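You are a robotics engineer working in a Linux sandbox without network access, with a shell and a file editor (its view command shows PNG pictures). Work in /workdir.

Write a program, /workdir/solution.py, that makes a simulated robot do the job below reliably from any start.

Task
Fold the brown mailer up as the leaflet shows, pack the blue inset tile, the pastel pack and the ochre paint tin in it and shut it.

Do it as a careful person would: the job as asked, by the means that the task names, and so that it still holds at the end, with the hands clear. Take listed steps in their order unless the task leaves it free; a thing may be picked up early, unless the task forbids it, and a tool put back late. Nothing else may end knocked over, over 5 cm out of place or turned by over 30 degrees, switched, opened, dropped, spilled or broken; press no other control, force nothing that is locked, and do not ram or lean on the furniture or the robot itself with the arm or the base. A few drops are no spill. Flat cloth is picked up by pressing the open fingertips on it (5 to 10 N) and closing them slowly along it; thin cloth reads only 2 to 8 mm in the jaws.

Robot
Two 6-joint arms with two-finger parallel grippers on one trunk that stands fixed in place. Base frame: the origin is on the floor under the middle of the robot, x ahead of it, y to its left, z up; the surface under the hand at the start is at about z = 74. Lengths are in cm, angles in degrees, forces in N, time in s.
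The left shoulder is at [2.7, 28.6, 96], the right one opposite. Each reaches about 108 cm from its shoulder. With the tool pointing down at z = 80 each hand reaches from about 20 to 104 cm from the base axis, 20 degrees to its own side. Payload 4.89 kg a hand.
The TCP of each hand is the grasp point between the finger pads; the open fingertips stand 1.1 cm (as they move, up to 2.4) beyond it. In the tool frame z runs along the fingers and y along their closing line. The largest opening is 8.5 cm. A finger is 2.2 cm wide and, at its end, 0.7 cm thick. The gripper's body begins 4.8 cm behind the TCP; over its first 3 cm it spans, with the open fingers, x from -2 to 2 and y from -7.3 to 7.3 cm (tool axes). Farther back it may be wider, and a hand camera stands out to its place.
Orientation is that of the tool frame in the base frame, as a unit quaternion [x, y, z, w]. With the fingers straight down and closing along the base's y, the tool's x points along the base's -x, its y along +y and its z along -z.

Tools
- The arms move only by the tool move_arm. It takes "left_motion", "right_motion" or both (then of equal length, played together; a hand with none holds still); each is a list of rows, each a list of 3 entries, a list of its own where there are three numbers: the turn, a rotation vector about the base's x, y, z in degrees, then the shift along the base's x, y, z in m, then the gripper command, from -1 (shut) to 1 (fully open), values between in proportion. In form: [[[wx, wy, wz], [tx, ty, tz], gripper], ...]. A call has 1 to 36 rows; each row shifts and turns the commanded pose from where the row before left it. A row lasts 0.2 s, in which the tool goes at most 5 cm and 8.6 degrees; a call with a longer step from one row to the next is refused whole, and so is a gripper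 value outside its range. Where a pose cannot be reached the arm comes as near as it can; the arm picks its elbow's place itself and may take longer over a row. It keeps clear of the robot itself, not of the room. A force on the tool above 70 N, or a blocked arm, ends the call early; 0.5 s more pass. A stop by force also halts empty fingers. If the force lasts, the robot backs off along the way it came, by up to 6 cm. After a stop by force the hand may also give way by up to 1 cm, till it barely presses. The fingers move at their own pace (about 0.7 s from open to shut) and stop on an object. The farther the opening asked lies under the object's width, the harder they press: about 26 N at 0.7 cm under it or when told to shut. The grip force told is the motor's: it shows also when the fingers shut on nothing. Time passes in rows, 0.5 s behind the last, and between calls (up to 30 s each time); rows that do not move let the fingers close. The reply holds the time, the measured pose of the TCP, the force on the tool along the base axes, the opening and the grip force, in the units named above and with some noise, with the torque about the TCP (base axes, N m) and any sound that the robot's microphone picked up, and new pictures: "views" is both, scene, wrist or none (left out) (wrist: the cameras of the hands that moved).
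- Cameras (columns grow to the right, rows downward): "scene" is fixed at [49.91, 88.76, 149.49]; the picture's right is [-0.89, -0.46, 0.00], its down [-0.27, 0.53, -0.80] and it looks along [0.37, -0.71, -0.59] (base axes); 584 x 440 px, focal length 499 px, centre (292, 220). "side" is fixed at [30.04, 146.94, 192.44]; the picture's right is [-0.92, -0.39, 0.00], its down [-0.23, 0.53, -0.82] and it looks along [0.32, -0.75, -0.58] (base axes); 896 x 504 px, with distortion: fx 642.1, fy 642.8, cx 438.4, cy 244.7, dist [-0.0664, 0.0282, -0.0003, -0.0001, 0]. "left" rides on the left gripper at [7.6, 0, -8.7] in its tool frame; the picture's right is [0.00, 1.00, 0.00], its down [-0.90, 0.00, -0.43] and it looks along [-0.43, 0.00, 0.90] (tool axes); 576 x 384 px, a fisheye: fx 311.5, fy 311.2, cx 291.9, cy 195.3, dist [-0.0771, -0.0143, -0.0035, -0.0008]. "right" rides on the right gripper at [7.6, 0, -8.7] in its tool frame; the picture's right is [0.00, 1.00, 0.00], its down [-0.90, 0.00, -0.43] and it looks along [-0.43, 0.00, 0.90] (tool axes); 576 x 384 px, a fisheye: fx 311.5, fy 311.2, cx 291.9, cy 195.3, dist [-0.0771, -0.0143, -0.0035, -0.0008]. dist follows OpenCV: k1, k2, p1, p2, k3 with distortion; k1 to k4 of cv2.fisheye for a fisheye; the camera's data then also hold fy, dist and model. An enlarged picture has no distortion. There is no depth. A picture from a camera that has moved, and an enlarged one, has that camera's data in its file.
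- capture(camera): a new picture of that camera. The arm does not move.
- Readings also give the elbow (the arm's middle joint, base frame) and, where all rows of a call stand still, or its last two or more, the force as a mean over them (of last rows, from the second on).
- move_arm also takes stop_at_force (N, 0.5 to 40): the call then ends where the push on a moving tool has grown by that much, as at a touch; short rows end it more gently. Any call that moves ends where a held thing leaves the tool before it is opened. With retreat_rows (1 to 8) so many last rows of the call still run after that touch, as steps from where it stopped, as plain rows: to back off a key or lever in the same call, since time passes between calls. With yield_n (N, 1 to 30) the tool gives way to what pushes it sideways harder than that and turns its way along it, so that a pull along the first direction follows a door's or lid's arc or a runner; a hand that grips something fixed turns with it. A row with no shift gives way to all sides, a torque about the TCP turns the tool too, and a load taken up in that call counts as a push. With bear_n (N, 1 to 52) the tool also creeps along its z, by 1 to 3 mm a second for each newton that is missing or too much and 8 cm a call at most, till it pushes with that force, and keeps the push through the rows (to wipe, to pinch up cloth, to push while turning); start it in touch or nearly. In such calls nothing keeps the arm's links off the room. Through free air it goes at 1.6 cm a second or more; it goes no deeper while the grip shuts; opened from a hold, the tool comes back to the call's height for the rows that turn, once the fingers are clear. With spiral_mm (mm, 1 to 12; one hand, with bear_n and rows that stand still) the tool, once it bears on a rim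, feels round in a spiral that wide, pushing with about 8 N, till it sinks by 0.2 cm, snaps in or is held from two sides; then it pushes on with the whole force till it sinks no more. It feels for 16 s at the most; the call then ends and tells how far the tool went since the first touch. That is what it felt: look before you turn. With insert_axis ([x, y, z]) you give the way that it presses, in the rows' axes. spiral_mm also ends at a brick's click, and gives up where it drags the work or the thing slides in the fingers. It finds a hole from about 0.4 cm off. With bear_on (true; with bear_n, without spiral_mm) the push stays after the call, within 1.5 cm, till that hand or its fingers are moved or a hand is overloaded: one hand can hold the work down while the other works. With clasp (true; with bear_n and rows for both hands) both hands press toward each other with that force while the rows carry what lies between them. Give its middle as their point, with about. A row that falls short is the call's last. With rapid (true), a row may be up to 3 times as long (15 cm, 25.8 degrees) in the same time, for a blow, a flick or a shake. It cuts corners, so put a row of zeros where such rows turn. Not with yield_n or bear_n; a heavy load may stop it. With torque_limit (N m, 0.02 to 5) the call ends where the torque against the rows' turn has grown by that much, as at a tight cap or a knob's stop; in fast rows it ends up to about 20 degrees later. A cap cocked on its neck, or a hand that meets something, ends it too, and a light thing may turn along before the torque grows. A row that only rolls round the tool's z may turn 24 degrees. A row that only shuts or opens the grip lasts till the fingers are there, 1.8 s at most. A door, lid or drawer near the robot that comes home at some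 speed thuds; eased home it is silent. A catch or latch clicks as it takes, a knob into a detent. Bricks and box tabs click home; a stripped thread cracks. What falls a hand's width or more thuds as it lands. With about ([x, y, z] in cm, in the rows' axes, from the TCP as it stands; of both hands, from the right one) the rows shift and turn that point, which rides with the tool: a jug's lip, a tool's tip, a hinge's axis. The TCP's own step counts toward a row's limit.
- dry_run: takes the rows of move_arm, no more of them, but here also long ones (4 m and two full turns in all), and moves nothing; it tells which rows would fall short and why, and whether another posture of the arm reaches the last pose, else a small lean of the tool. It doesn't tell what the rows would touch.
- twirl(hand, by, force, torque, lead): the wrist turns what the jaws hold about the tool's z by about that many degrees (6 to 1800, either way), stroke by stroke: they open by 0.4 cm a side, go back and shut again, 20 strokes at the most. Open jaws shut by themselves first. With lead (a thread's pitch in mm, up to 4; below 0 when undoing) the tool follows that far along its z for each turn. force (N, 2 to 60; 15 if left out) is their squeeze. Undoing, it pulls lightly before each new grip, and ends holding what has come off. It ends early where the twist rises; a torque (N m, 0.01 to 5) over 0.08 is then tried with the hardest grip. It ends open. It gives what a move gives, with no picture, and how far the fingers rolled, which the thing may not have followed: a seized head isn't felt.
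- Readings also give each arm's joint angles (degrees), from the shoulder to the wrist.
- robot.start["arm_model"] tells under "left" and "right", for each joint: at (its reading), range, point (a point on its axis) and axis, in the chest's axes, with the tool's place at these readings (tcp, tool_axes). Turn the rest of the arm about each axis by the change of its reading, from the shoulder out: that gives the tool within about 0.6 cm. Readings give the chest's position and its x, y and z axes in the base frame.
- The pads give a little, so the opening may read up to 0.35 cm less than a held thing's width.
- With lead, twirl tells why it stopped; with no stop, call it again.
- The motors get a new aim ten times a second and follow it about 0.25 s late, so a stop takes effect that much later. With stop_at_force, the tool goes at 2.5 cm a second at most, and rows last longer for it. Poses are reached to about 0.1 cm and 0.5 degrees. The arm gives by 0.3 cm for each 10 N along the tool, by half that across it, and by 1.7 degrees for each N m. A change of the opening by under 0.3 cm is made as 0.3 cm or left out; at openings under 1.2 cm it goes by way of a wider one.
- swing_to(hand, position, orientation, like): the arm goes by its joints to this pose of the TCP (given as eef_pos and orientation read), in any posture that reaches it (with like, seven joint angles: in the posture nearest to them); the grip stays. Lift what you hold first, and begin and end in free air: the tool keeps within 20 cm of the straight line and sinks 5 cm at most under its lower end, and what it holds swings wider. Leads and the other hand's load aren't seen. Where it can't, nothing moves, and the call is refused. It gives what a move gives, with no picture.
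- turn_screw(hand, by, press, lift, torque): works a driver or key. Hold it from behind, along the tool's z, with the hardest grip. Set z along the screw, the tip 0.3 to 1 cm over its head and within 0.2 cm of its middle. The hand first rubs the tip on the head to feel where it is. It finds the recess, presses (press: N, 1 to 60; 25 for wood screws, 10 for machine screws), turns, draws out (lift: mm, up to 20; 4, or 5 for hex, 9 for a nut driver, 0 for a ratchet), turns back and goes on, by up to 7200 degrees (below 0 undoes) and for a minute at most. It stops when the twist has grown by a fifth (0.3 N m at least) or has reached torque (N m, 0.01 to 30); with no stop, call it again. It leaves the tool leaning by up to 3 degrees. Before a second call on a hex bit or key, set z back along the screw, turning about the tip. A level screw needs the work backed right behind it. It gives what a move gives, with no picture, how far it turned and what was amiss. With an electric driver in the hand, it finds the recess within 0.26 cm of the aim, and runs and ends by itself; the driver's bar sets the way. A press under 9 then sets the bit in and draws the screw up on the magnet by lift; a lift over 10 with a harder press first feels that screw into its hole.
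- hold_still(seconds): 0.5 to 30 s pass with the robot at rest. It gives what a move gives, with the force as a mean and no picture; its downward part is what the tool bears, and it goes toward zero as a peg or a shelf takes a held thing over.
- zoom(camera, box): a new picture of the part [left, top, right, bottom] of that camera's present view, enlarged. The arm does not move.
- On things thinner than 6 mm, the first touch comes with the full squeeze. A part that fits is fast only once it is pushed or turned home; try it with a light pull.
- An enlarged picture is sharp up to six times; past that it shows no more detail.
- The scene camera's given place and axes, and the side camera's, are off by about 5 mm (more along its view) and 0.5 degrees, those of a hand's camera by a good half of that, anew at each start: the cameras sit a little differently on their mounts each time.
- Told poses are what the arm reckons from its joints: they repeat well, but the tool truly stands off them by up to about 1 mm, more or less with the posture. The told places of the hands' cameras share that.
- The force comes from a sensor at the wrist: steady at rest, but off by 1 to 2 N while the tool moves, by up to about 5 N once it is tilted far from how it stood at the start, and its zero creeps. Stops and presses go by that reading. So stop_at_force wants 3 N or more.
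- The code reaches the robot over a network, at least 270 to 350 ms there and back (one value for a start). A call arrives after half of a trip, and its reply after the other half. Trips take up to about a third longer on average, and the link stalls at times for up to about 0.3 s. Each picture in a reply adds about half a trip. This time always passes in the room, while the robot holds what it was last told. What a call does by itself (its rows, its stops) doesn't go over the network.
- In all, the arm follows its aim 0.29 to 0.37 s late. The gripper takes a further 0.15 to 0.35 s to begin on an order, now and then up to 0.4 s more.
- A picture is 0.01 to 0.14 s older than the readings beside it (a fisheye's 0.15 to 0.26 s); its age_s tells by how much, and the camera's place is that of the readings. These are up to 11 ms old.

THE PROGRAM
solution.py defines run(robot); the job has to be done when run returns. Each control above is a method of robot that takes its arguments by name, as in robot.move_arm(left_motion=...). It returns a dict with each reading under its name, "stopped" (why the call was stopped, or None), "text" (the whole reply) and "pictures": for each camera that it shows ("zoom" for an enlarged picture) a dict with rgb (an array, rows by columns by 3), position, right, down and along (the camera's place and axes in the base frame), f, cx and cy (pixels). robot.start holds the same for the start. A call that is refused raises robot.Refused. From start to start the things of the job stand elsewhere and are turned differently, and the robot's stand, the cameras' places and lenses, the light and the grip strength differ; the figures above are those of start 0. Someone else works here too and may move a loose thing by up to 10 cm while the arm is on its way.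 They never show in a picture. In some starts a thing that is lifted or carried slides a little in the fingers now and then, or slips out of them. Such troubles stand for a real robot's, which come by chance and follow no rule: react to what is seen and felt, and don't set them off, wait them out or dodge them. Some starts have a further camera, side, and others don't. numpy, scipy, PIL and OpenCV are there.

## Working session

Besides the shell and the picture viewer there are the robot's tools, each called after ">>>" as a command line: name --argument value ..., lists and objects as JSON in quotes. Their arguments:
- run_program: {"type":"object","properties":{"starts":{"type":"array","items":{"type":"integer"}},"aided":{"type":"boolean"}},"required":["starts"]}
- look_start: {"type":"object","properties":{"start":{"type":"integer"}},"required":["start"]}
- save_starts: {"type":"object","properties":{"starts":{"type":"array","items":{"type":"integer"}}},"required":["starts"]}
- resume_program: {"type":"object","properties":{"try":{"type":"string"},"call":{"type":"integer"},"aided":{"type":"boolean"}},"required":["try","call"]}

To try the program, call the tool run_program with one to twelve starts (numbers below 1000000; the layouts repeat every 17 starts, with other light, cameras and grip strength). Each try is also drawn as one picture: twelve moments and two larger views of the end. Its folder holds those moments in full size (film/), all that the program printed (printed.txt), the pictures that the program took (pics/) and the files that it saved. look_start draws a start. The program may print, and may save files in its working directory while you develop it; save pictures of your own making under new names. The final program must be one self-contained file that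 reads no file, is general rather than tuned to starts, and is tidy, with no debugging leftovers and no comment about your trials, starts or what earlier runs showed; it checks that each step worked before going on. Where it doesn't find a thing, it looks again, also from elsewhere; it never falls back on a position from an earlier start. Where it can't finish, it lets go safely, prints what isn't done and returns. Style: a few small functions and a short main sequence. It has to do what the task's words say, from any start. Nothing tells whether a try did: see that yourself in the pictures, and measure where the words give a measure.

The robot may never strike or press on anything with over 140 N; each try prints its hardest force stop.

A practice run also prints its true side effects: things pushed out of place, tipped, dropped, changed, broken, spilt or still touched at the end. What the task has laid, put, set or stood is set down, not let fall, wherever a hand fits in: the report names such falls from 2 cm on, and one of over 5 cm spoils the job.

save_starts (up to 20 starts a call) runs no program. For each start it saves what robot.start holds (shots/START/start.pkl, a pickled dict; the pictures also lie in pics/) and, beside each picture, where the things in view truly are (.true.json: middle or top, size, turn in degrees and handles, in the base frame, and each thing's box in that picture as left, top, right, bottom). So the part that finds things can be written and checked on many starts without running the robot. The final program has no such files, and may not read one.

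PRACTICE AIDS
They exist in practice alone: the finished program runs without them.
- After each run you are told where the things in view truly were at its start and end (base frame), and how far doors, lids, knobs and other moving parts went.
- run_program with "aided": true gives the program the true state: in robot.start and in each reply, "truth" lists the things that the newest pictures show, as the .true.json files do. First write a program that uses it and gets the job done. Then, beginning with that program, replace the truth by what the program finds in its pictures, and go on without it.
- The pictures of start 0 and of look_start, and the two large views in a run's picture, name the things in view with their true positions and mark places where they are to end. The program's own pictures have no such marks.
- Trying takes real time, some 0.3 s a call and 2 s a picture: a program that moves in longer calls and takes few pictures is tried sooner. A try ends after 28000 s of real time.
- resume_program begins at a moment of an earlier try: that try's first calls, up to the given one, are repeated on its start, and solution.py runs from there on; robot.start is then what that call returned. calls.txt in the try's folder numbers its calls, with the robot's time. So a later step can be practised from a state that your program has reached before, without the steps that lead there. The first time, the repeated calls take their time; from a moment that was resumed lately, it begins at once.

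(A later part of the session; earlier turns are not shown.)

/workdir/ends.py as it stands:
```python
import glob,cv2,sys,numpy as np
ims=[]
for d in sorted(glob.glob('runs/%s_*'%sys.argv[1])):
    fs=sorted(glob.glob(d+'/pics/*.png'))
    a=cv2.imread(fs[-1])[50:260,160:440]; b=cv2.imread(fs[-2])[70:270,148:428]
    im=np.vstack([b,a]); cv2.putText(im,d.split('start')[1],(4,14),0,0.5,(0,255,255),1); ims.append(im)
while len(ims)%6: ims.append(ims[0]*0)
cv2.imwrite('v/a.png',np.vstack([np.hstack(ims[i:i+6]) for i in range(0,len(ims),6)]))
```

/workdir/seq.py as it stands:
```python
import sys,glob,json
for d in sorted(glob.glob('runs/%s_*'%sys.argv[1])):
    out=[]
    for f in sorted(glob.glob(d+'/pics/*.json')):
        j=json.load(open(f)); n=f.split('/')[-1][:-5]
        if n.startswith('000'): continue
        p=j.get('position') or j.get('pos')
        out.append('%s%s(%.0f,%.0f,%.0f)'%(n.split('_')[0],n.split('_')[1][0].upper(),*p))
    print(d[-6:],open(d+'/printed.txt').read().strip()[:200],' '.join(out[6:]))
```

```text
truly, parts that move: brown mailer front wall turns from 90 (shut) to 0 (open) degrees: 0 at the start, 0 to 138.1 on the way, 89.3 at the end; brown mailer left front ear turns from 90 (shut) to 0 (open) degrees: -0 at the start, -6.8 to 160.3 on the way, 89.8 at the end; brown mailer right inner wall turns from 90 (shut) to 0 (open) degrees: 0 at the start, 0 to 109.2 on the way, 90.9 at the end; brown mailer right front ear turns from 90 (shut) to 0 (open) degrees: -0 at the start, -6.8 to 158.7 on the way, 89.6 at the end; brown mailer right wall top turns from 90 (shut) to 0 (open) degrees: 0 at the start, -0.2 to 99.3 on the way, 88.4 at the end; brown mailer left outer wall turns from 90 (shut) to 0 (open) degrees: 0 at the start, 0 to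 90.4 on the way, 89.6 at the end; brown mailer right back ear turns from 90 (shut) to 0 (open) degrees: 0 at the start, -51 to 150.7 on the way, 89.6 at the end; brown mailer left wall top turns from 90 (shut) to 0 (open) degrees: 0 at the start, -0.2 to 99.4 on the way, 87.3 at the end

start 60404: the program ran to its end; ended at 753 s after 305 calls; force stops 0; side effects: none; picture: runs/059_start60404/film.png
truly, at the start (base frame, cm): brown mailer middle [73.8, -5.6, 74.1], turned -78.0 degrees; blue inset tile middle [75.7, 36.7, 74.8], turned -108.0 degrees; brown mailer inside top [74.2, -5.5, 74.3], turned -78.0 degrees; pastel pack middle [67.6, -34.1, 74.8], turned -1.0 degrees; ochre paint tin middle [88.7, -35.0, 74.8], turned -98.0 degrees; brown mailer left front ear middle [61.8, 4.9, 74.1], turned to -0.0 degrees (shut 90.0, open 0.0); brown mailer left inner wall middle [69.4, 14.3, 74.1], turned to 0.0 degrees (shut 90.0, open 0.0); brown mailer left wall top middle [70.1, 11.0, 74.1], turned to 0.0 degrees (shut 90.0, open 0.0); brown mailer right front ear middle [67.4, -20.2, 74.1], turned to -0.0 degrees (shut 90.0, open 0.0); brown mailer left outer wall middle [70.9, 7.6, 74.1], turned to 0.0 degrees (shut 90.0, open 0.0); brown mailer front wall middle [64.5, -7.7, 74.1], turned to 0.0 degrees (shut 90.0, open 0.0); brown mailer right inner wall middle [78.2, -25.6, 74.1], turned to 0.0 degrees (shut 90.0, open 0.0); brown mailer right wall top middle [77.5, -22.2, 74.1], turned to 0.0 degrees (shut 90.0, open 0.0); brown mailer left back ear middle [80.2, 9.0, 74.1], turned to 0.0 degrees (shut 90.0, open 0.0); brown mailer right outer wall middle [76.7, -18.8, 74.1], turned to 0.0 degrees (shut 90.0, open 0.0)
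truly, at the end (base frame, cm): brown mailer middle [67.4, -4.6, 74.1], turned -90.0 degrees; blue inset tile middle [64.9, -1.6, 75.1], turned -91.0 degrees; brown mailer inside top [67.8, -4.6, 74.3], turned -90.0 degrees; pastel pack middle [67.6, -8.0, 75.1], turned 0.0 degrees; ochre paint tin middle [70.5, -1.5, 75.1], turned -105.0 degrees; brown mailer right wall top middle [67.3, -14.6, 80.4], turned to 92.5 degrees (shut 90.0, open 0.0); brown mailer left wall top middle [67.4, 5.4, 80.5], turned to 87.8 degrees (shut 90.0, open 0.0); brown mailer right outer wall middle [67.3, -15.0, 77.3], turned to 89.6 degrees (shut 90.0, open 0.0); brown mailer right front ear middle [63.7, -14.6, 77.2], turned to 89.6 degrees (shut 90.0, open 0.0); brown mailer right inner wall middle [67.3, -14.2, 77.3], turned to 86.9 degrees (shut 90.0, open 0.0); brown mailer right lid wing middle [67.3, -13.6, 77.9], turned to 94.3 degrees (shut 90.0, open 0.0); brown mailer left outer wall middle [67.4, 5.7, 77.3], turned to 89.6 degrees (shut 90.0, open 0.0); brown mailer left front ear middle [63.9, 5.4, 77.2], turned to 89.6 degrees (shut 90.0, open 0.0); brown mailer right back ear middle [70.8, -14.6, 77.1], turned to 89.6 degrees (shut 90.0, open 0.0); brown mailer left inner wall middle [67.4, 5.0, 77.4], turned to 91.6 degrees (shut 90.0, open 0.0); brown mailer left lid wing middle [67.4, 4.4, 77.9], turned to 94.0 degrees (shut 90.0, open 0.0)
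truly, parts that move: brown mailer left front ear turns from 90 (shut) to 0 (open) degrees: -0 at the start, -9 to 162.3 on the way, 89.6 at the end; brown mailer left inner wall turns from 90 (shut) to 0 (open) degrees: 0 at the start, 0 to 109 on the way, 91.6 at the end; brown mailer left wall top turns from 90 (shut) to 0 (open) degrees: 0 at the start, -0.2 to 98.7 on the way, 87.8 at the end; brown mailer right front ear turns from 90 (shut) to 0 (open) degrees: -0 at the start, -9 to 158.8 on the way, 89.6 at the end; brown mailer left outer wall turns from 90 (shut) to 0 (open) degrees: 0 at the start, 0 to 90.5 on the way, 89.6 at the end; brown mailer front wall turns from 90 (shut) to 0 (open) degrees: 0 at the start, 0 to 139.2 on the way, 89.3 at the end; brown mailer right inner wall turns from 90 (shut) to 0 (open) degrees: 0 at the start, 0 to 107.7 on the way, 86.9 at the end; brown mailer right wall top turns from 90 (shut) to 0 (open) degrees: 0 at the start, -0.2 to 99.4 on the way, 92.5 at the end

start 60405: the program ran to its end; ended at 783 s after 300 calls; force stops 0; side effects: none; picture: runs/059_start60405/film.png
truly, at the start (base frame, cm): brown mailer middle [72.4, -5.1, 74.1], turned -118.0 degrees; blue inset tile middle [69.0, 34.3, 74.8], turned -54.0 degrees; brown mailer inside top [72.8, -5.3, 74.3], turned -118.0 degrees; pastel pack middle [74.9, -29.6, 74.8], turned 2.0 degrees; ochre paint tin middle [78.8, -36.8, 74.8], turned -93.0 degrees; brown mailer right inner wall middle [62.8, -23.1, 74.1], turned to 0.0 degrees (shut 90.0, open 0.0); brown mailer right wall top middle [64.4, -20.1, 74.1], turned to 0.0 degrees (shut 90.0, open 0.0); brown mailer right outer wall middle [66.0, -17.0, 74.1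], turned to 0.0 degrees (shut 90.0, open 0.0); brown mailer right back ear middle [74.6, -20.9, 74.1], turned to 0.0 degrees (shut 90.0, open 0.0); brown mailer right front ear middle [58.0, -12.0, 74.1], turned to -0.0 degrees (shut 90.0, open 0.0); brown mailer left front ear middle [70.2, 10.7, 74.1], turned to -0.0 degrees (shut 90.0, open 0.0); brown mailer front wall middle [64.0, -0.6, 74.1], turned to 0.0 degrees (shut 90.0, open 0.0); brown mailer right lid wing middle [83.8, -24.3, 74.1], turned to 0.0 degrees (shut 90.0, open 0.0); brown mailer left outer wall middle [78.8, 6.8, 74.1], turned to 0.0 degrees (shut 90.0, open 0.0); brown mailer left wall top middle [80.5, 9.9, 74.1], turned to 0.0 degrees (shut 90.0, open 0.0); brown mailer left inner wall middle [82.1, 12.9, 74.1], turned to 0.0 degrees (shut 90.0, open 0.0)
truly, at the end (base frame, cm): brown mailer middle [67.7, -4.6, 74.1], turned -91.0 degrees; blue inset tile middle [65.2, -1.6, 75.1], turned 0.0 degrees; brown mailer inside top [68.1, -4.6, 74.3], turned -91.0 degrees; pastel pack middle [68.0, -8.0, 75.1], turned 0.0 degrees; ochre paint tin middle [71.1, -1.9, 75.1], turned -100.0 degrees; brown mailer right wall top middle [67.6, -14.7, 80.5], turned to 85.1 degrees (shut 90.0, open 0.0); brown mailer left wall top middle [67.8, 5.4, 80.5], turned to 87.3 degrees (shut 90.0, open 0.0); brown mailer right outer wall middle [67.6, -15.0, 77.3], turned to 89.6 degrees (shut 90.0, open 0.0); brown mailer left outer wall middle [67.8, 5.7, 77.3], turned to 89.6 degrees (shut 90.0, open 0.0); brown mailer right inner wall middle [67.6, -14.3, 77.4], turned to 94.2 degrees (shut 90.0, open 0.0); brown mailer left front ear middle [64.2, 5.4, 77.2], turned to 89.9 degrees (shut 90.0, open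 0.0); brown mailer right lid wing middle [67.6, -13.7, 77.9], turned to 92.9 degrees (shut 90.0, open 0.0); brown mailer left inner wall middle [67.8, 5.0, 77.4], turned to 92.1 degrees (shut 90.0, open 0.0); brown mailer right back ear middle [71.1, -14.7, 77.1], turned to 89.6 degrees (shut 90.0, open 0.0); brown mailer left lid wing middle [67.8, 4.4, 77.9], turned to 93.7 degrees (shut 90.0, open 0.0); brown mailer left back ear middle [71.3, 5.3, 77.1], turned to 89.6 degrees (shut 90.0, open 0.0)
truly, parts that move: brown mailer right inner wall turns from 90 (shut) to 0 (open) degrees: 0 at the start, 0 to 110.1 on the way, 94.2 at the end; brown mailer right wall top turns from 90 (shut) to 0 (open) degrees: 0 at the start, -0.2 to 99.4 on the way, 85.1 at the end; brown mailer right outer wall turns from 90 (shut) to 0 (open) degrees: 0 at the start, 0 to 90.4 on the way, 89.6 at the end; brown mailer right back ear turns from 90 (shut) to 0 (open) degrees: 0 at the start, -47.1 to 150.9 on the way, 89.6 at the end; brown mailer right front ear turns from 90 (shut) to 0 (open) degrees: -0 at the start, -9.4 to 155.1 on the way, 89.6 at the end; brown mailer left front ear turns from 90 (shut) to 0 (open) degrees: -0 at the start, -9.4 to 166.2 on the way, 89.9 at the end; brown mailer front wall turns from 90 (shut) to 0 (open) degrees: 0 at the start, 0 to 139.4 on the way, 89.4 at the end; brown mailer right lid wing turns from 90 (shut) to 0 (open) degrees: 0 at the start, -29.2 to 156.7 on the way, 92.9 at the end

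start 60406: the program ran to its end; ended at 764 s after 309 calls; force stops 0; side effects: none; picture: runs/059_start60406/film.png
truly, at the start (base frame, cm): brown mailer middle [74.0, -2.3, 74.1], turned -93.0 degrees; blue inset tile middle [86.7, 24.6, 74.8], turned -54.0 degrees; brown mailer inside top [74.4, -2.3, 74.3], turned -93.0 degrees; pastel pack middle [68.5, -33.8, 74.8], turned -32.0 degrees; ochre paint tin middle [86.0, -23.9, 74.8], turned -82.0 degrees; brown mailer left front ear middle [65.3, 11.1, 74.1], turned to -0.0 degrees (shut 90.0, open 0.0); brown mailer left wall top middle [74.9, 14.7, 74.1], turned to 0.0 degrees (shut 90.0, open 0.0); brown mailer left outer wall middle [74.7, 11.2, 74.1], turned to 0.0 degrees (shut 90.0, open 0.0); brown mailer left inner wall middle [75.1, 18.1, 74.1], turned to 0.0 degrees (shut 90.0, open 0.0); brown mailer front wall middle [64.5, -1.8, 74.1], turned to 0.0 degrees (shut 90.0, open 0.0); brown mailer right inner wall middle [72.9, -22.7, 74.1], turned to 0.0 degrees (shut 90.0, open 0.0); brown mailer right front ear middle [63.9, -14.6, 74.1], turned to -0.0 degrees (shut 90.0, open 0.0); brown mailer right wall top middle [73.1, -19.3, 74.1], turned to 0.0 degrees (shut 90.0, open 0.0); brown mailer left back ear middle [84.1, 10.0, 74.1], turned to 0.0 degrees (shut 90.0, open 0.0); brown mailer right outer wall middle [73.3, -15.8, 74.1], turned to 0.0 degrees (shut 90.0, open 0.0); brown mailer back wall middle [83.5, -2.8, 74.1], turned to -0.0 degrees (shut 90.0, open 0.0)
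truly, at the end (base frame, cm): brown mailer middle [67.6, -4.5, 74.1], turned -90.0 degrees; blue inset tile middle [65.0, -1.6, 75.1], turned 0.0 degrees; brown mailer inside top [68.0, -4.5, 74.3], turned -90.0 degrees; pastel pack middle [67.9, -8.0, 75.1], turned 0.0 degrees; ochre paint tin middle [70.4, -1.6, 75.1], turned -91.0 degrees; brown mailer right wall top middle [67.7, -14.6, 80.5], turned to 87.4 degrees (shut 90.0, open 0.0); brown mailer left wall top middle [67.6, 5.5, 80.4], turned to 90.4 degrees (shut 90.0, open 0.0); brown mailer right outer wall middle [67.7, -14.9, 77.3], turned to 89.6 degrees (shut 90.0, open 0.0); brown mailer right front ear middle [64.1, -14.6, 77.2], turned to 89.6 degrees (shut 90.0, open 0.0); brown mailer left outer wall middle [67.6, 5.8, 77.3], turned to 89.6 degrees (shut 90.0, open 0.0); brown mailer left front ear middle [64.0, 5.5, 77.2], turned to 89.8 degrees (shut 90.0, open 0.0); brown mailer right inner wall middle [67.7, -14.2, 77.4], turned to 92.0 degrees (shut 90.0, open 0.0); brown mailer right lid wing middle [67.6, -13.6, 77.9], turned to 93.0 degrees (shut 90.0, open 0.0); brown mailer left inner wall middle [67.6, 5.1, 77.3], turned to 88.9 degrees (shut 90.0, open 0.0); brown mailer left lid wing middle [67.6, 4.5, 77.9], turned to 94.2 degrees (shut 90.0, open 0.0); brown mailer right back ear middle [71.1, -14.5, 77.1], turned to 89.6 degrees (shut 90.0, open 0.0)
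truly, parts that move: brown mailer left front ear turns from 90 (shut) to 0 (open) degrees: -0 at the start, -8.6 to 163.6 on the way, 89.8 at the end; brown mailer left wall top turns from 90 (shut) to 0 (open) degrees: 0 at the start, -0.1 to 99.1 on the way, 90.4 at the end; brown mailer left outer wall turns from 90 (shut) to 0 (open) degrees: 0 at the start, 0 to 90.4 on the way, 89.6 at the end; brown mailer left inner wall turns from 90 (shut) to 0 (open) degrees: 0 at the start, 0 to 108.7 on the way, 88.9 at the end; brown mailer front wall turns from 90 (shut) to 0 (open) degrees: 0 at the start, 0 to 139 on the way, 89.3 at the end; brown mailer right inner wall turns from 90 (shut) to 0 (open) degrees: 0 at the start, 0 to 109.9 on the way, 92 at the end; brown mailer right front ear turns from 90 (shut) to 0 (open) degrees: -0 at the start, -8.6 to 155.7 on the way, 89.6 at the end; brown mailer right wall top turns from 90 (shut) to 0 (open) degrees: 0 at the start, -0.1 to 99.3 on the way, 87.4 at the end

start 60407: the program ran to its end; ended at 775 s after 304 calls; force stops 0; side effects: none; picture: runs/059_start60407/film.png
truly, at the start (base frame, cm): brown mailer middle [73.9, -6.4, 74.1], turned -73.0 degrees; blue inset tile middle [79.6, 33.5, 74.8], turned -57.0 degrees; brown mailer inside top [74.2, -6.3, 74.3], turned -73.0 degrees; pastel pack middle [73.5, -34.8, 74.8], turned -33.0 degrees; ochre paint tin middle [95.6, -20.9, 74.8], turned -108.0 degrees; brown mailer right front ear middle [68.5, -21.4, 74.1], turned to -0.0 degrees (shut 90.0, open 0.0); brown mailer front wall middle [64.7, -9.2, 74.1], turned to 0.0 degrees (shut 90.0, open 0.0); brown mailer right wall top middle [78.7, -22.7, 74.1], turned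 to 0.0 degrees (shut 90.0, open 0.0); brown mailer right inner wall middle [79.7, -26.0, 74.1], turned to 0.0 degrees (shut 90.0, open 0.0); brown mailer right outer wall middle [77.7, -19.4, 74.1], turned to 0.0 degrees (shut 90.0, open 0.0); brown mailer left inner wall middle [68.1, 13.1, 74.1], turned to 0.0 degrees (shut 90.0, open 0.0); brown mailer left wall top middle [69.0, 9.8, 74.1], turned to 0.0 degrees (shut 90.0, open 0.0); brown mailer left outer wall middle [70.0, 6.5, 74.1], turned to 0.0 degrees (shut 90.0, open 0.0); brown mailer left front ear middle [61.2, 3.2, 74.1], turned to -0.0 degrees (shut 90.0, open 0.0); brown mailer right back ear middle [86.6, -16.1, 74.1], turned to 0.0 degrees (shut 90.0, open 0.0); brown mailer left back ear middle [79.2, 8.6, 74.1], turned to 0.0 degrees (shut 90.0, open 0.0)
truly, at the end (base frame, cm): brown mailer middle [67.7, -4.6, 74.1], turned -88.0 degrees; blue inset tile middle [65.1, -1.7, 75.1], turned -88.0 degrees; brown mailer inside top [68.1, -4.6, 74.3], turned -88.0 degrees; pastel pack middle [68.1, -7.9, 75.1], turned 2.0 degrees; ochre paint tin middle [70.7, -1.5, 75.1], turned -123.0 degrees; brown mailer right wall top middle [67.9, -14.6, 80.5], turned to 88.8 degrees (shut 90.0, open 0.0); brown mailer left wall top middle [67.4, 5.4, 80.5], turned to 87.1 degrees (shut 90.0, open 0.0); brown mailer right outer wall middle [67.9, -15.0, 77.3], turned to 89.6 degrees (shut 90.0, open 0.0); brown mailer right front ear middle [64.4, -14.7, 77.2], turned to 89.6 degrees (shut 90.0, open 0.0); brown mailer left outer wall middle [67.4, 5.7, 77.3], turned to 89.6 degrees (shut 90.0, open 0.0); brown mailer right inner wall middle [67.9, -14.2, 77.4], turned to 90.5 degrees (shut 90.0, open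 0.0); brown mailer left front ear middle [63.8, 5.3, 77.2], turned to 89.6 degrees (shut 90.0, open 0.0); brown mailer right lid wing middle [67.9, -13.7, 77.9], turned to 92.7 degrees (shut 90.0, open 0.0); brown mailer left inner wall middle [67.4, 5.0, 77.4], turned to 92.2 degrees (shut 90.0, open 0.0); brown mailer right back ear middle [71.4, -14.5, 77.1], turned to 89.6 degrees (shut 90.0, open 0.0); brown mailer left lid wing middle [67.4, 4.5, 77.9], turned to 92.8 degrees (shut 90.0, open 0.0)
truly, parts that move: brown mailer right front ear turns from 90 (shut) to 0 (open) degrees: -0 at the start, -5.1 to 160.5 on the way, 89.6 at the end; brown mailer front wall turns from 90 (shut) to 0 (open) degrees: 0 at the start, 0 to 137.3 on the way, 89.3 at the end; brown mailer right wall top turns from 90 (shut) to 0 (open) degrees: 0 at the start, -0.2 to 99.3 on the way, 88.8 at the end; brown mailer right inner wall turns from 90 (shut) to 0 (open) degrees: 0 at the start, 0 to 109.4 on the way, 90.5 at the end; brown mailer right outer wall turns from 90 (shut) to 0 (open) degrees: 0 at the start, 0 to 90.4 on the way, 89.6 at the end; brown mailer left inner wall turns from 90 (shut) to 0 (open) degrees: 0 at the start, 0 to 108.9 on the way, 92.2 at the end; brown mailer left wall top turns from 90 (shut) to 0 (open) degrees: 0 at the start, -0.1 to 99.5 on the way, 87.1 at the end; brown mailer left outer wall turns from 90 (shut) to 0 (open) degrees: 0 at the start, 0 to 90.4 on the way, 89.6 at the end

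start 60408: the program ran to its end; ended at 788 s after 312 calls; force stops 0; side effects: none; picture: runs/059_start60408/film.png
truly, at the start (base frame, cm): brown mailer middle [73.2, -5.9, 74.1], turned -109.0 degrees; blue inset tile middle [75.3, 31.8, 74.8], turned -60.0 degrees; brown mailer inside top [73.5, -6.0, 74.3], turned -109.0 degrees; pastel pack middle [74.8, -36.9, 74.8], turned -2.0 degrees; ochre paint tin middle [94.2, -31.0, 74.8], turned -105.0 degrees; brown mailer right inner wall middle [66.4, -25.2, 74.1], turned to 0.0 degrees (shut 90.0, open 0.0); brown mailer right wall top middle [67.6, -21.9, 74.1], turned to 0.0 degrees (shut 90.0, open 0.0); brown mailer right outer wall middle [68.7, -18.6, 74.1], turned to 0.0 degrees (shut 90.0, open 0.0); brown mailer right back ear middle [77.8, -21.1, 74.1], turned to 0.0 degrees (shut 90.0, open 0.0); brown mailer left front ear middle [68.5, 9.3, 74.1], turned to -0.0 degrees (shut 90.0, open 0.0); brown mailer right front ear middle [60.0, -14.9, 74.1], turned to -0.0 degrees (shut 90.0, open 0.0); brown mailer left inner wall middle [79.9, 13.4, 74.1], turned to 0.0 degrees (shut 90.0, open 0.0); brown mailer left wall top middle [78.8, 10.1, 74.1], turned to 0.0 degrees (shut 90.0, open 0.0); brown mailer left outer wall middle [77.6, 6.8, 74.1], turned to 0.0 degrees (shut 90.0, open 0.0); brown mailer right lid wing middle [87.4, -23.1, 74.1], turned to 0.0 degrees (shut 90.0, open 0.0); brown mailer front wall middle [64.2, -2.8, 74.1], turned to 0.0 degrees (shut 90.0, open 0.0)
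truly, at the end (base frame, cm): brown mailer middle [67.9, -4.4, 74.1], turned -91.0 degrees; blue inset tile middle [65.5, -1.4, 75.1], turned -90.0 degrees; brown mailer inside top [68.3, -4.4, 74.3], turned -91.0 degrees; pastel pack middle [68.2, -7.8, 75.1], turned 0.0 degrees; ochre paint tin middle [71.2, -1.6, 75.1], turned -120.0 degrees; brown mailer right wall top middle [67.8, -14.4, 80.5], turned to 88.3 degrees (shut 90.0, open 0.0); brown mailer left wall top middle [68.1, 5.6, 80.5], turned to 85.0 degrees (shut 90.0, open 0.0); brown mailer right outer wall middle [67.8, -14.7, 77.3], turned to 89.6 degrees (shut 90.0, open 0.0); brown mailer right front ear middle [64.2, -14.3, 77.2], turned to 89.6 degrees (shut 90.0, open 0.0); brown mailer left outer wall middle [68.1, 6.0, 77.3], turned to 89.6 degrees (shut 90.0, open 0.0); brown mailer right inner wall middle [67.8, -14.0, 77.4], turned to 91.1 degrees (shut 90.0, open 0.0); brown mailer left front ear middle [64.5, 5.7, 77.2], turned to 89.6 degrees (shut 90.0, open 0.0); brown mailer right lid wing middle [67.8, -13.4, 77.9], turned to 94.6 degrees (shut 90.0, open 0.0); brown mailer left inner wall middle [68.1, 5.2, 77.4], turned to 94.3 degrees (shut 90.0, open 0.0); brown mailer right back ear middle [71.3, -14.5, 77.1], turned to 89.6 degrees (shut 90.0, open 0.0); brown mailer left lid wing middle [68.1, 4.7, 77.9], turned to 93.7 degrees (shut 90.0, open 0.0)
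truly, parts that move: brown mailer right inner wall turns from 90 (shut) to 0 (open) degrees: 0 at the start, 0 to 108.6 on the way, 91.1 at the end; brown mailer right wall top turns from 90 (shut) to 0 (open) degrees: 0 at the start, -0.2 to 99.4 on the way, 88.3 at the end; brown mailer right outer wall turns from 90 (shut) to 0 (open) degrees: 0 at the start, 0 to 90.4 on the way, 89.6 at the end; brown mailer right back ear turns from 90 (shut) to 0 (open) degrees: 0 at the start, -49.7 to 149.7 on the way, 89.6 at the end; brown mailer left front ear turns from 90 (shut) to 0 (open) degrees: -0 at the start, -7.9 to 166.3 on the way, 89.6 at the end; brown mailer right front ear turns from 90 (shut) to 0 (open) degrees: -0 at the start, -7.9 to 157 on the way, 89.6 at the end; brown mailer left inner wall turns from 90 (shut) to 0 (open) degrees: 0 at the start, 0 to 109.4 on the way, 94.3 at the end; brown mailer left wall top turns from 90 (shut) to 0 (open) degrees: 0 at the start, -0.2 to 99.1 on the way, 85 at the end

start 60409: the program ran to its end; ended at 819 s after 335 calls; force stops 0; side effects: none; picture: runs/059_start60409/film.png
truly, at the start (base frame, cm): brown mailer middle [76.0, -4.8, 74.1], turned -123.0 degrees; blue inset tile middle [83.1, 29.7, 74.8], turned -57.0 degrees; brown mailer inside top [76.3, -5.0, 74.3], turned -123.0 degrees; pastel pack middle [75.2, -38.2, 74.8], turned 5.0 degrees; ochre paint tin middle [84.0, -33.4, 74.8], turned -88.0 degrees; brown mailer left front ear middle [75.1, 11.1, 74.1], turned to -0.0 degrees (shut 90.0, open 0.0); brown mailer right inner wall middle [64.9, -21.9, 74.1], turned to 0.0 degrees (shut 90.0, open 0.0); brown mailer front wall middle [68.0, 0.4, 74.1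], turned to 0.0 degrees (shut 90.0, open 0.0); brown mailer left inner wall middle [87.1, 12.4, 74.1], turned to 0.0 degrees (shut 90.0, open 0.0); brown mailer left wall top middle [85.2, 9.5, 74.1], turned to 0.0 degrees (shut 90.0, open 0.0); brown mailer left outer wall middle [83.3, 6.6, 74.1], turned to 0.0 degrees (shut 90.0, open 0.0); brown mailer right wall top middle [66.7, -19.0, 74.1], turned to 0.0 degrees (shut 90.0, open 0.0); brown mailer right back ear middle [76.9, -20.7, 74.1], turned to 0.0 degrees (shut 90.0, open 0.0); brown mailer right lid wing middle [85.7, -24.8, 74.1], turned to 0.0 degrees (shut 90.0, open 0.0); brown mailer right outer wall middle [68.6, -16.1, 74.1], turned to 0.0 degrees (shut 90.0, open 0.0)
truly, at the end (base frame, cm): brown mailer middle [67.8, -4.5, 74.1], turned -91.0 degrees; blue inset tile middle [65.3, -1.3, 75.1], turned -91.0 degrees; brown mailer inside top [68.2, -4.5, 74.3], turned -91.0 degrees; pastel pack middle [68.0, -8.0, 75.1], turned 0.0 degrees; ochre paint tin middle [70.5, -1.7, 75.1], turned -104.0 degrees; brown mailer right wall top middle [67.7, -14.5, 80.4], turned to 90.9 degrees (shut 90.0, open 0.0); brown mailer left wall top middle [67.9, 5.5, 80.5], turned to 88.1 degrees (shut 90.0, open 0.0); brown mailer right outer wall middle [67.7, -14.9, 77.3], turned to 89.6 degrees (shut 90.0, open 0.0); brown mailer right front ear middle [64.1, -14.5, 77.2], turned to 89.6 degrees (shut 90.0, open 0.0); brown mailer left outer wall middle [67.9, 5.8, 77.3], turned to 89.6 degrees (shut 90.0, open 0.0); brown mailer left front ear middle [64.3, 5.5, 77.2], turned to 89.7 degrees (shut 90.0, open 0.0); brown mailer right inner wall middle [67.7, -14.2, 77.3], turned to 88.4 degrees (shut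 90.0, open 0.0); brown mailer right lid wing middle [67.7, -13.6, 77.9], turned to 93.0 degrees (shut 90.0, open 0.0); brown mailer left inner wall middle [67.9, 5.1, 77.4], turned to 91.2 degrees (shut 90.0, open 0.0); brown mailer left lid wing middle [67.9, 4.5, 77.9], turned to 93.5 degrees (shut 90.0, open 0.0); brown mailer right back ear middle [71.2, -14.6, 77.1], turned to 89.6 degrees (shut 90.0, open 0.0)
truly, parts that move: brown mailer left front ear turns from 90 (shut) to 0 (open) degrees: -0 at the start, -10.2 to 161 on the way, 89.7 at the end; brown mailer right inner wall turns from 90 (shut) to 0 (open) degrees: 0 at the start, 0 to 109.7 on the way, 88.4 at the end; brown mailer front wall turns from 90 (shut) to 0 (open) degrees: 0 at the start, 0 to 139.8 on the way, 89.4 at the end; brown mailer left inner wall turns from 90 (shut) to 0 (open) degrees: 0 at the start, 0 to 109.2 on the way, 91.2 at the end; brown mailer left wall top turns from 90 (shut) to 0 (open) degrees: 0 at the start, -0.2 to 99.2 on the way, 88.1 at the end; brown mailer left outer wall turns from 90 (shut) to 0 (open) degrees: 0 at the start, 0 to 90.4 on the way, 89.6 at the end; brown mailer right wall top turns from 90 (shut) to 0 (open) degrees: 0 at the start, -0.2 to 99.4 on the way, 90.9 at the end; brown mailer right back ear turns from 90 (shut) to 0 (open) degrees: 0 at the start, -49.3 to 150.1 on the way, 89.6 at the end

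start 60410: the program ran to its end; ended at 745 s after 300 calls; force stops 0; side effects: none; picture: runs/059_start60410/film.png
truly, at the start (base frame, cm): brown mailer middle [70.1, -1.7, 74.1], turned -106.0 degrees; blue inset tile middle [64.7, 31.7, 74.8], turned -99.0 degrees; brown mailer inside top [70.5, -1.8, 74.3], turned -106.0 degrees; pastel pack middle [69.8, -35.2, 74.8], turned -17.0 degrees; ochre paint tin middle [79.4, -31.6, 74.8], turned -100.0 degrees; brown mailer right inner wall middle [64.4, -21.3, 74.1], turned to 0.0 degrees (shut 90.0, open 0.0); brown mailer right wall top middle [65.4, -18.0, 74.1], turned to 0.0 degrees (shut 90.0, open 0.0); brown mailer right front ear middle [57.5, -11.4, 74.1], turned to -0.0 degrees (shut 90.0, open 0.0); brown mailer right outer wall middle [66.3, -14.7, 74.1], turned to 0.0 degrees (shut 90.0, open 0.0); brown mailer left front ear middle [64.6, 13.3, 74.1], turned to -0.0 degrees (shut 90.0, open 0.0); brown mailer right back ear middle [75.6, -16.7, 74.1], turned to 0.0 degrees (shut 90.0, open 0.0); brown mailer front wall middle [60.9, 0.9, 74.1], turned to 0.0 degrees (shut 90.0, open 0.0); brown mailer left outer wall middle [73.8, 11.3, 74.1], turned to 0.0 degrees (shut 90.0, open 0.0); brown mailer left wall top middle [74.8, 14.6, 74.1], turned to 0.0 degrees (shut 90.0, open 0.0); brown mailer left inner wall middle [75.7, 17.9, 74.1], turned to 0.0 degrees (shut 90.0, open 0.0); brown mailer right lid wing middle [85.2, -18.1, 74.1], turned to 0.0 degrees (shut 90.0, open 0.0)
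truly, at the end (base frame, cm): brown mailer middle [67.3, -4.8, 74.1], turned -90.0 degrees; blue inset tile middle [64.6, -1.9, 75.1], turned -90.0 degrees; brown mailer inside top [67.7, -4.8, 74.3], turned -90.0 degrees; ochre paint tin middle [70.7, -1.7, 75.1], turned -109.0 degrees; brown mailer right wall top middle [67.3, -14.8, 80.5], turned to 88.9 degrees (shut 90.0, open 0.0); brown mailer left wall top middle [67.4, 5.3, 80.5], turned to 86.8 degrees (shut 90.0, open 0.0); brown mailer right outer wall middle [67.3, -15.1, 77.3], turned to 89.6 degrees (shut 90.0, open 0.0); brown mailer left outer wall middle [67.4, 5.6, 77.3], turned to 89.6 degrees (shut 90.0, open 0.0); brown mailer left front ear middle [63.8, 5.2, 77.2], turned to 89.9 degrees (shut 90.0, open 0.0); brown mailer right inner wall middle [67.3, -14.4, 77.4], turned to 90.5 degrees (shut 90.0, open 0.0); brown mailer right lid wing middle [67.4, -13.8, 77.9], turned to 94.6 degrees (shut 90.0, open 0.0); brown mailer left inner wall middle [67.4, 4.9, 77.4], turned to 92.5 degrees (shut 90.0, open 0.0); brown mailer left lid wing middle [67.4, 4.3, 77.9], turned to 93.9 degrees (shut 90.0, open 0.0); brown mailer right back ear middle [70.8, -14.8, 77.1], turned to 89.6 degrees (shut 90.0, open 0.0); brown mailer left back ear middle [70.8, 5.3, 77.1], turned to 89.6 degrees (shut 90.0, open 0.0); brown mailer lid middle [67.4, -4.8, 80.2], turned to 91.1 degrees (shut 90.0, open 0.0)
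truly, parts that move: brown mailer right inner wall turns from 90 (shut) to 0 (open) degrees: 0 at the start, 0 to 100.9 on the way, 90.5 at the end; brown mailer right wall top turns from 90 (shut) to 0 (open) degrees: 0 at the start, -0.1 to 99.4 on the way, 88.9 at the end; brown mailer right front ear turns from 90 (shut) to 0 (open) degrees: -0 at the start, -7.9 to 156 on the way, 89.6 at the end; brown mailer right outer wall turns from 90 (shut) to 0 (open) degrees: 0 at the start, 0 to 90.4 on the way, 89.6 at the end; brown mailer left front ear turns from 90 (shut) to 0 (open) degrees: -0 at the start, -7.9 to 167.1 on the way, 89.9 at the end; brown mailer right back ear turns from 90 (shut) to 0 (open) degrees: 0 at the start, -46.8 to 150.8 on the way, 89.6 at the end; brown mailer front wall turns from 90 (shut) to 0 (open) degrees: 0 at the start, 0 to 138.7 on the way, 89.4 at the end; brown mailer left outer wall turns from 90 (shut) to 0 (open) degrees: 0 at the start, 0 to 90.4 on the way, 89.6 at the end

start 60411: the program ran to its end; ended at 719 s after 277 calls; force stops 0; side effects: none; picture: runs/059_start60411/film.png
truly, at the start (base frame, cm): brown mailer middle [69.8, -6.6, 74.1], turned -85.0 degrees; blue inset tile middle [67.7, 30.1, 74.8], turned -88.0 degrees; brown mailer inside top [70.2, -6.6, 74.3], turned -85.0 degrees; pastel pack middle [71.6, -40.9, 74.8], turned -16.0 degrees; ochre paint tin middle [91.8, -38.0, 74.8], turned -88.0 degrees; brown mailer left inner wall middle [67.9, 13.7, 74.1], turned to 0.0 degrees (shut 90.0, open 0.0); brown mailer left wall top middle [68.2, 10.3, 74.1], turned to 0.0 degrees (shut 90.0, open 0.0); brown mailer left front ear middle [59.2, 5.3, 74.1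], turned to -0.0 degrees (shut 90.0, open 0.0); brown mailer left outer wall middle [68.5, 6.8, 74.1], turned to 0.0 degrees (shut 90.0, open 0.0); brown mailer right inner wall middle [71.6, -27.0, 74.1], turned to 0.0 degrees (shut 90.0, open 0.0); brown mailer right wall top middle [71.3, -23.6, 74.1], turned to 0.0 degrees (shut 90.0, open 0.0); brown mailer left back ear middle [78.0, 7.0, 74.1], turned to 0.0 degrees (shut 90.0, open 0.0); brown mailer right front ear middle [61.5, -20.3, 74.1], turned to -0.0 degrees (shut 90.0, open 0.0); brown mailer right outer wall middle [71.0, -20.1, 74.1], turned to 0.0 degrees (shut 90.0, open 0.0); brown mailer front wall middle [60.3, -7.5, 74.1], turned to 0.0 degrees (shut 90.0, open 0.0); brown mailer back wall middle [79.3, -5.8, 74.1], turned to -0.0 degrees (shut 90.0, open 0.0)
truly, at the end (base frame, cm): brown mailer middle [66.9, -4.5, 74.1], turned -91.0 degrees; blue inset tile middle [64.2, -1.4, 75.1], turned -91.0 degrees; brown mailer inside top [67.3, -4.5, 74.3], turned -91.0 degrees; ochre paint tin middle [69.9, -1.6, 75.1], turned -99.0 degrees; brown mailer right wall top middle [66.7, -14.5, 80.4], turned to 91.2 degrees (shut 90.0, open 0.0); brown mailer left wall top middle [67.0, 5.6, 80.5], turned to 89.5 degrees (shut 90.0, open 0.0); brown mailer right outer wall middle [66.7, -14.8, 77.3], turned to 89.6 degrees (shut 90.0, open 0.0); brown mailer right front ear middle [63.2, -14.4, 77.2], turned to 89.6 degrees (shut 90.0, open 0.0); brown mailer left outer wall middle [67.0, 5.9, 77.3], turned to 89.6 degrees (shut 90.0, open 0.0); brown mailer left front ear middle [63.5, 5.6, 77.2], turned to 89.6 degrees (shut 90.0, open 0.0); brown mailer right inner wall middle [66.7, -14.1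, 77.3], turned to 88.1 degrees (shut 90.0, open 0.0); brown mailer right lid wing middle [66.7, -13.5, 77.9], turned to 93.0 degrees (shut 90.0, open 0.0); brown mailer left inner wall middle [67.0, 5.2, 77.4], turned to 89.8 degrees (shut 90.0, open 0.0); brown mailer left lid wing middle [67.0, 4.6, 77.9], turned to 93.4 degrees (shut 90.0, open 0.0); brown mailer right back ear middle [70.2, -14.5, 77.1], turned to 89.6 degrees (shut 90.0, open 0.0); brown mailer left back ear middle [70.5, 5.5, 77.1], turned to 89.6 degrees (shut 90.0, open 0.0)
truly, parts that move: brown mailer left inner wall turns from 90 (shut) to 0 (open) degrees: 0 at the start, 0 to 109.5 on the way, 89.8 at the end; brown mailer left wall top turns from 90 (shut) to 0 (open) degrees: 0 at the start, -0.1 to 99.2 on the way, 89.5 at the end; brown mailer left front ear turns from 90 (shut) to 0 (open) degrees: -0 at the start, -3.8 to 160 on the way, 89.6 at the end; brown mailer left outer wall turns from 90 (shut) to 0 (open) degrees: 0 at the start, 0 to 90.4 on the way, 89.6 at the end; brown mailer right inner wall turns from 90 (shut) to 0 (open) degrees: 0 at the start, 0 to 109.2 on the way, 88.1 at the end; brown mailer right wall top turns from 90 (shut) to 0 (open) degrees: 0 at the start, -0.2 to 99.3 on the way, 91.2 at the end; brown mailer left back ear turns from 90 (shut) to 0 (open) degrees: 0 at the start, -29 to 149.1 on the way, 89.6 at the end; brown mailer right front ear turns from 90 (shut) to 0 (open) degrees: -0 at the start, -3.8 to 158.5 on the way, 89.6 at the end

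start 60412: the program ran to its end; ended at 745 s after 279 calls; force stops 0; side effects: none; picture: runs/059_start60412/film.png
truly, at the start (base frame, cm): brown mailer middle [72.3, -4.6, 74.1], turned -86.0 degrees; blue inset tile middle [83.7, 33.7, 74.8], turned -73.0 degrees; brown mailer inside top [72.7, -4.5, 74.3], turned -86.0 degrees; pastel pack middle [74.2, -35.4, 74.8], turned 19.0 degrees; ochre paint tin middle [85.8, -34.0, 74.8], turned -63.0 degrees; brown mailer left front ear middle [62.0, 7.6, 74.1], turned to -0.0 degrees (shut 90.0, open 0.0); brown mailer left wall top middle [71.2, 12.4, 74.1], turned to 0.0 degrees (shut 90.0, open 0.0); brown mailer left inner wall middle [70.9, 15.8, 74.1], turned to 0.0 degrees (shut 90.0, open 0.0); brown mailer left outer wall middle [71.4, 8.9, 74.1], turned to 0.0 degrees (shut 90.0, open 0.0); brown mailer front wall middle [62.8, -5.2, 74.1], turned to 0.0 degrees (shut 90.0, open 0.0); brown mailer right front ear middle [63.8, -18.0, 74.1], turned to -0.0 degrees (shut 90.0, open 0.0); brown mailer left back ear middle [80.9, 8.9, 74.1], turned to 0.0 degrees (shut 90.0, open 0.0); brown mailer right wall top middle [73.5, -21.5, 74.1], turned to 0.0 degrees (shut 90.0, open 0.0); brown mailer right inner wall middle [73.7, -24.9, 74.1], turned to 0.0 degrees (shut 90.0, open 0.0); brown mailer right outer wall middle [73.2, -18.0, 74.1], turned to 0.0 degrees (shut 90.0, open 0.0); brown mailer back wall middle [81.9, -3.9, 74.1], turned to -0.0 degrees (shut 90.0, open 0.0)
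truly, at the end (base frame, cm): brown mailer middle [67.0, -4.6, 74.1], turned -89.0 degrees; blue inset tile middle [64.3, -1.6, 75.1], turned -89.0 degrees; brown mailer inside top [67.4, -4.6, 74.3], turned -89.0 degrees; pastel pack middle [67.5, -7.9, 75.1], turned 1.0 degrees; ochre paint tin middle [69.9, -1.5, 75.1], turned -74.0 degrees; brown mailer right wall top middle [67.2, -14.7, 80.4], turned to 91.2 degrees (shut 90.0, open 0.0); brown mailer left wall top middle [66.8, 5.4, 80.5], turned to 87.5 degrees (shut 90.0, open 0.0); brown mailer right outer wall middle [67.2, -15.0, 77.3], turned to 89.6 degrees (shut 90.0, open 0.0); brown mailer right front ear middle [63.6, -14.7, 77.2], turned to 89.6 degrees (shut 90.0, open 0.0); brown mailer right inner wall middle [67.2, -14.3, 77.3], turned to 88.2 degrees (shut 90.0, open 0.0); brown mailer left outer wall middle [66.8, 5.7, 77.3], turned to 89.6 degrees (shut 90.0, open 0.0); brown mailer right lid wing middle [67.2, -13.6, 77.9], turned to 95.1 degrees (shut 90.0, open 0.0); brown mailer left front ear middle [63.3, 5.3, 77.2], turned to 89.6 degrees (shut 90.0, open 0.0); brown mailer right back ear middle [70.7, -14.6, 77.1], turned to 89.6 degrees (shut 90.0, open 0.0); brown mailer left inner wall middle [66.8, 5.0, 77.4], turned to 91.9 degrees (shut 90.0, open 0.0); brown mailer left lid wing middle [66.9, 4.4, 77.9], turned to 92.8 degrees (shut 90.0, open 0.0)
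truly, parts that move: brown mailer left front ear turns from 90 (shut) to 0 (open) degrees: -0 at the start, -3.4 to 157.3 on the way, 89.6 at the end; brown mailer left wall top turns from 90 (shut) to 0 (open) degrees: 0 at the start, -0.1 to 98.9 on the way, 87.5 at the end; brown mailer left inner wall turns from 90 (shut) to 0 (open) degrees: 0 at the start, 0 to 109.2 on the way, 91.9 at the end; brown mailer left outer wall turns from 90 (shut) to 0 (open) degrees: 0 at the start, 0 to 90.4 on the way, 89.6 at the end; brown mailer front wall turns from 90 (shut) to 0 (open) degrees: 0 at the start, 0 to 136.2 on the way, 89.4 at the end; brown mailer right front ear turns from 90 (shut) to 0 (open) degrees: -0 at the start, -3.4 to 160.3 on the way, 89.6 at the end; brown mailer left back ear turns from 90 (shut) to 0 (open) degrees: 0 at the start, -27.4 to 149.5 on the way, 89.6 at the end; brown mailer right wall top turns from 90 (shut) to 0 (open) degrees: 0 at the start, -0.3 to 99.2 on the way, 91.2 at the end
```

```bash
cd /workdir && python3 seq.py 059 | cut -c1-420; python3 ends.py 059; cat runs/059_*/printed.txt | head
```

```text
t60401  013R(61,-34,92) 015R(65,-34,85) 028R(57,-32,95) 030R(58,-31,87) 044L(76,31,96) 046L(76,31,88) 066L(66,22,112) 067R(66,-22,113) 076L(66,22,112) 077R(66,-22,112) 157L(59,17,100) 234R(65,-36,92) 236R(68,-36,85) 249R(59,-6,107) 252L(75,42,96) 254L(75,41,88) 267L(59,-2,106) 270R(57,-45,95) 273R(58,-44,87) 285R(59,-6,107) 359L(64,20,95)
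t60402  013R(76,-28,92) 015R(79,-27,85) 028R(60,-28,95) 030R(61,-29,87) 050L(66,22,112) 051R(66,-22,113) 060L(66,22,112) 061R(66,-22,112) 142L(59,17,100) 220R(71,-34,92) 222R(74,-34,85) 224R(80,-33,85) 226R(83,-33,85) 239R(59,-6,107) 242L(73,32,96) 244L(73,32,88) 257L(59,-2,106) 260R(60,-39,95) 263R(61,-39,87) 276R(59,-6,107) 348L(65,21,95)
t60403  013L(57,22,96) 015L(58,22,88) 035L(66,22,112) 036R(66,-22,113) 045L(66,22,112) 046R(66,-22,113) 055L(66,22,112) 056R(66,-22,112) 065L(66,22,112) 066R(66,-22,112) 146L(59,17,100) 223R(69,-35,92) 225R(72,-35,85) 238R(59,-6,106) 242L(65,40,96) 244L(65,39,88) 257L(59,-2,106) 260R(64,-33,95) 262R(65,-33,87) 275R(59,-6,107) 347L(65,20,95)
t60404  013R(74,-38,92) 015R(77,-38,85) 017R(83,-37,85) 030R(56,-34,95) 033R(58,-34,87) 052L(66,22,113) 053R(66,-22,113) 062L(66,22,112) 063R(66,-22,112) 072L(66,22,112) 073R(66,-22,113) 153L(59,17,100) 229R(71,-44,92) 231R(74,-43,84) 244R(59,-6,107) 247L(69,39,96) 249L(69,39,88) 262L(59,-2,107) 265R(57,-44,95) 268R(58,-44,87) 280R(59,-6,106) 353L(64,20,95)
t60405  013R(64,-30,95) 015R(65,-30,87) 035L(66,22,112) 036R(66,-22,113) 045L(66,22,112) 046R(66,-22,113) 055L(66,22,112) 056R(66,-22,113) 065L(66,22,112) 066R(66,-22,112) 147L(59,17,100) 224R(64,-42,92) 227R(67,-38,85) 240R(59,-6,107) 243L(63,30,96) 245L(65,41,88) 258L(59,-2,106) 261R(58,-43,95) 263R(60,-43,87) 276R(59,-6,107) 349L(65,20,95)
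t60406  013R(72,-28,92) 015R(75,-27,85) 028R(59,-28,95) 030R(60,-29,87) 041L(66,22,113) 042R(66,-22,113) 044L(82,31,96) 047L(82,31,88) 066L(66,22,112) 067R(66,-22,112) 076L(66,22,112) 077R(66,-22,112) 157L(59,17,100) 234R(71,-38,92) 236R(74,-37,85) 249R(59,-6,107) 252L(81,40,96) 254L(81,40,88) 267L(59,-2,106) 270R(58,-35,95) 272R(59,-36,87) 285R(59,-6,107) 358L(64,20,95)
t60407  013R(81,-25,92) 015R(84,-24,85) 028R(64,-29,95) 030R(65,-29,87) 050L(66,22,112) 051R(66,-22,112) 060L(66,22,112) 061R(66,-22,112) 070L(66,22,112) 071R(66,-22,113) 151L(59,17,100) 228R(71,-45,92) 230R(74,-44,85) 243R(59,-7,107) 246L(73,30,96) 248L(73,30,88) 261L(59,-3,107) 264R(63,-40,95) 267R(65,-40,87) 280R(59,-7,106) 352L(64,20,95)
t60408  013R(80,-35,92) 015R(82,-34,85) 028R(64,-37,95) 030R(65,-37,87) 050L(66,22,112) 051R(66,-22,113) 060L(66,22,112) 061R(66,-22,112) 070L(66,22,112) 071R(66,-22,112) 080L(66,22,112) 081R(66,-22,112) 160L(59,17,100) 237R(71,-48,92) 239R(74,-48,85) 252R(59,-6,107) 256L(69,28,96) 258L(69,28,88) 271L(59,-2,106) 274R(63,-42,95) 276R(64,-42,87) 289R(59,-6,107) 361L(65,21,95)
t60409  013R(69,-35,92) 015R(72,-35,85) 035L(66,22,112) 036R(66,-22,113) 045L(66,22,112) 046R(66,-22,113) 055L(66,22,112) 056R(66,-22,112) 059R(64,-39,94) 061R(66,-39,87) 081L(66,22,112) 082R(66,-22,112) 091L(66,22,112) 092R(66,-22,112) 100L(66,22,112) 101R(66,-22,112) 110L(66,22,112) 111R(66,-22,112) 187L(59,17,100) 262R(71,-50,92) 264R(74,-49,84) 277R(59,-6,107) 280L(77,26,96) 282L(77,26,88) 295L(59,-2,107) 298R(63
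t60410  013R(59,-32,95) 015R(60,-32,87) 028L(57,33,96) 030L(57,33,88) 050L(66,22,112) 051R(66,-22,113) 060L(66,22,113) 061R(66,-22,113) 143L(58,17,100) 221R(64,-34,92) 223R(67,-33,85) 236R(59,-6,106) 240L(60,39,96) 242L(61,38,88) 255L(58,-3,107) 257L(56,-3,106) 260R(59,-38,95) 262R(60,-38,87) 275R(58,-6,106) 349L(64,20,95)
t60411  019L(66,22,113) 020R(66,-22,112) 105L(59,17,100) 183R(77,-39,92) 186R(80,-40,84) 199R(58,-6,107) 202L(60,30,96) 204L(60,30,88) 217L(58,-2,107) 221R(61,-38,95) 223R(62,-38,87) 232R(58,-6,107) 236R(61,-38,95) 238R(62,-38,87) 251R(58,-6,107) 323L(64,21,95)
t60412  013R(63,-39,95) 015R(65,-39,87) 035L(66,22,112) 036R(66,-22,113) 120L(58,17,100) 197R(71,-38,92) 199R(74,-37,84) 213R(58,-6,107) 215R(56,-6,107) 218L(77,32,96) 220L(76,32,88) 233L(58,-2,106) 235L(56,-2,107) 238R(63,-45,95) 240R(65,-44,87) 253R(58,-6,107) 326L(63,20,95)
```

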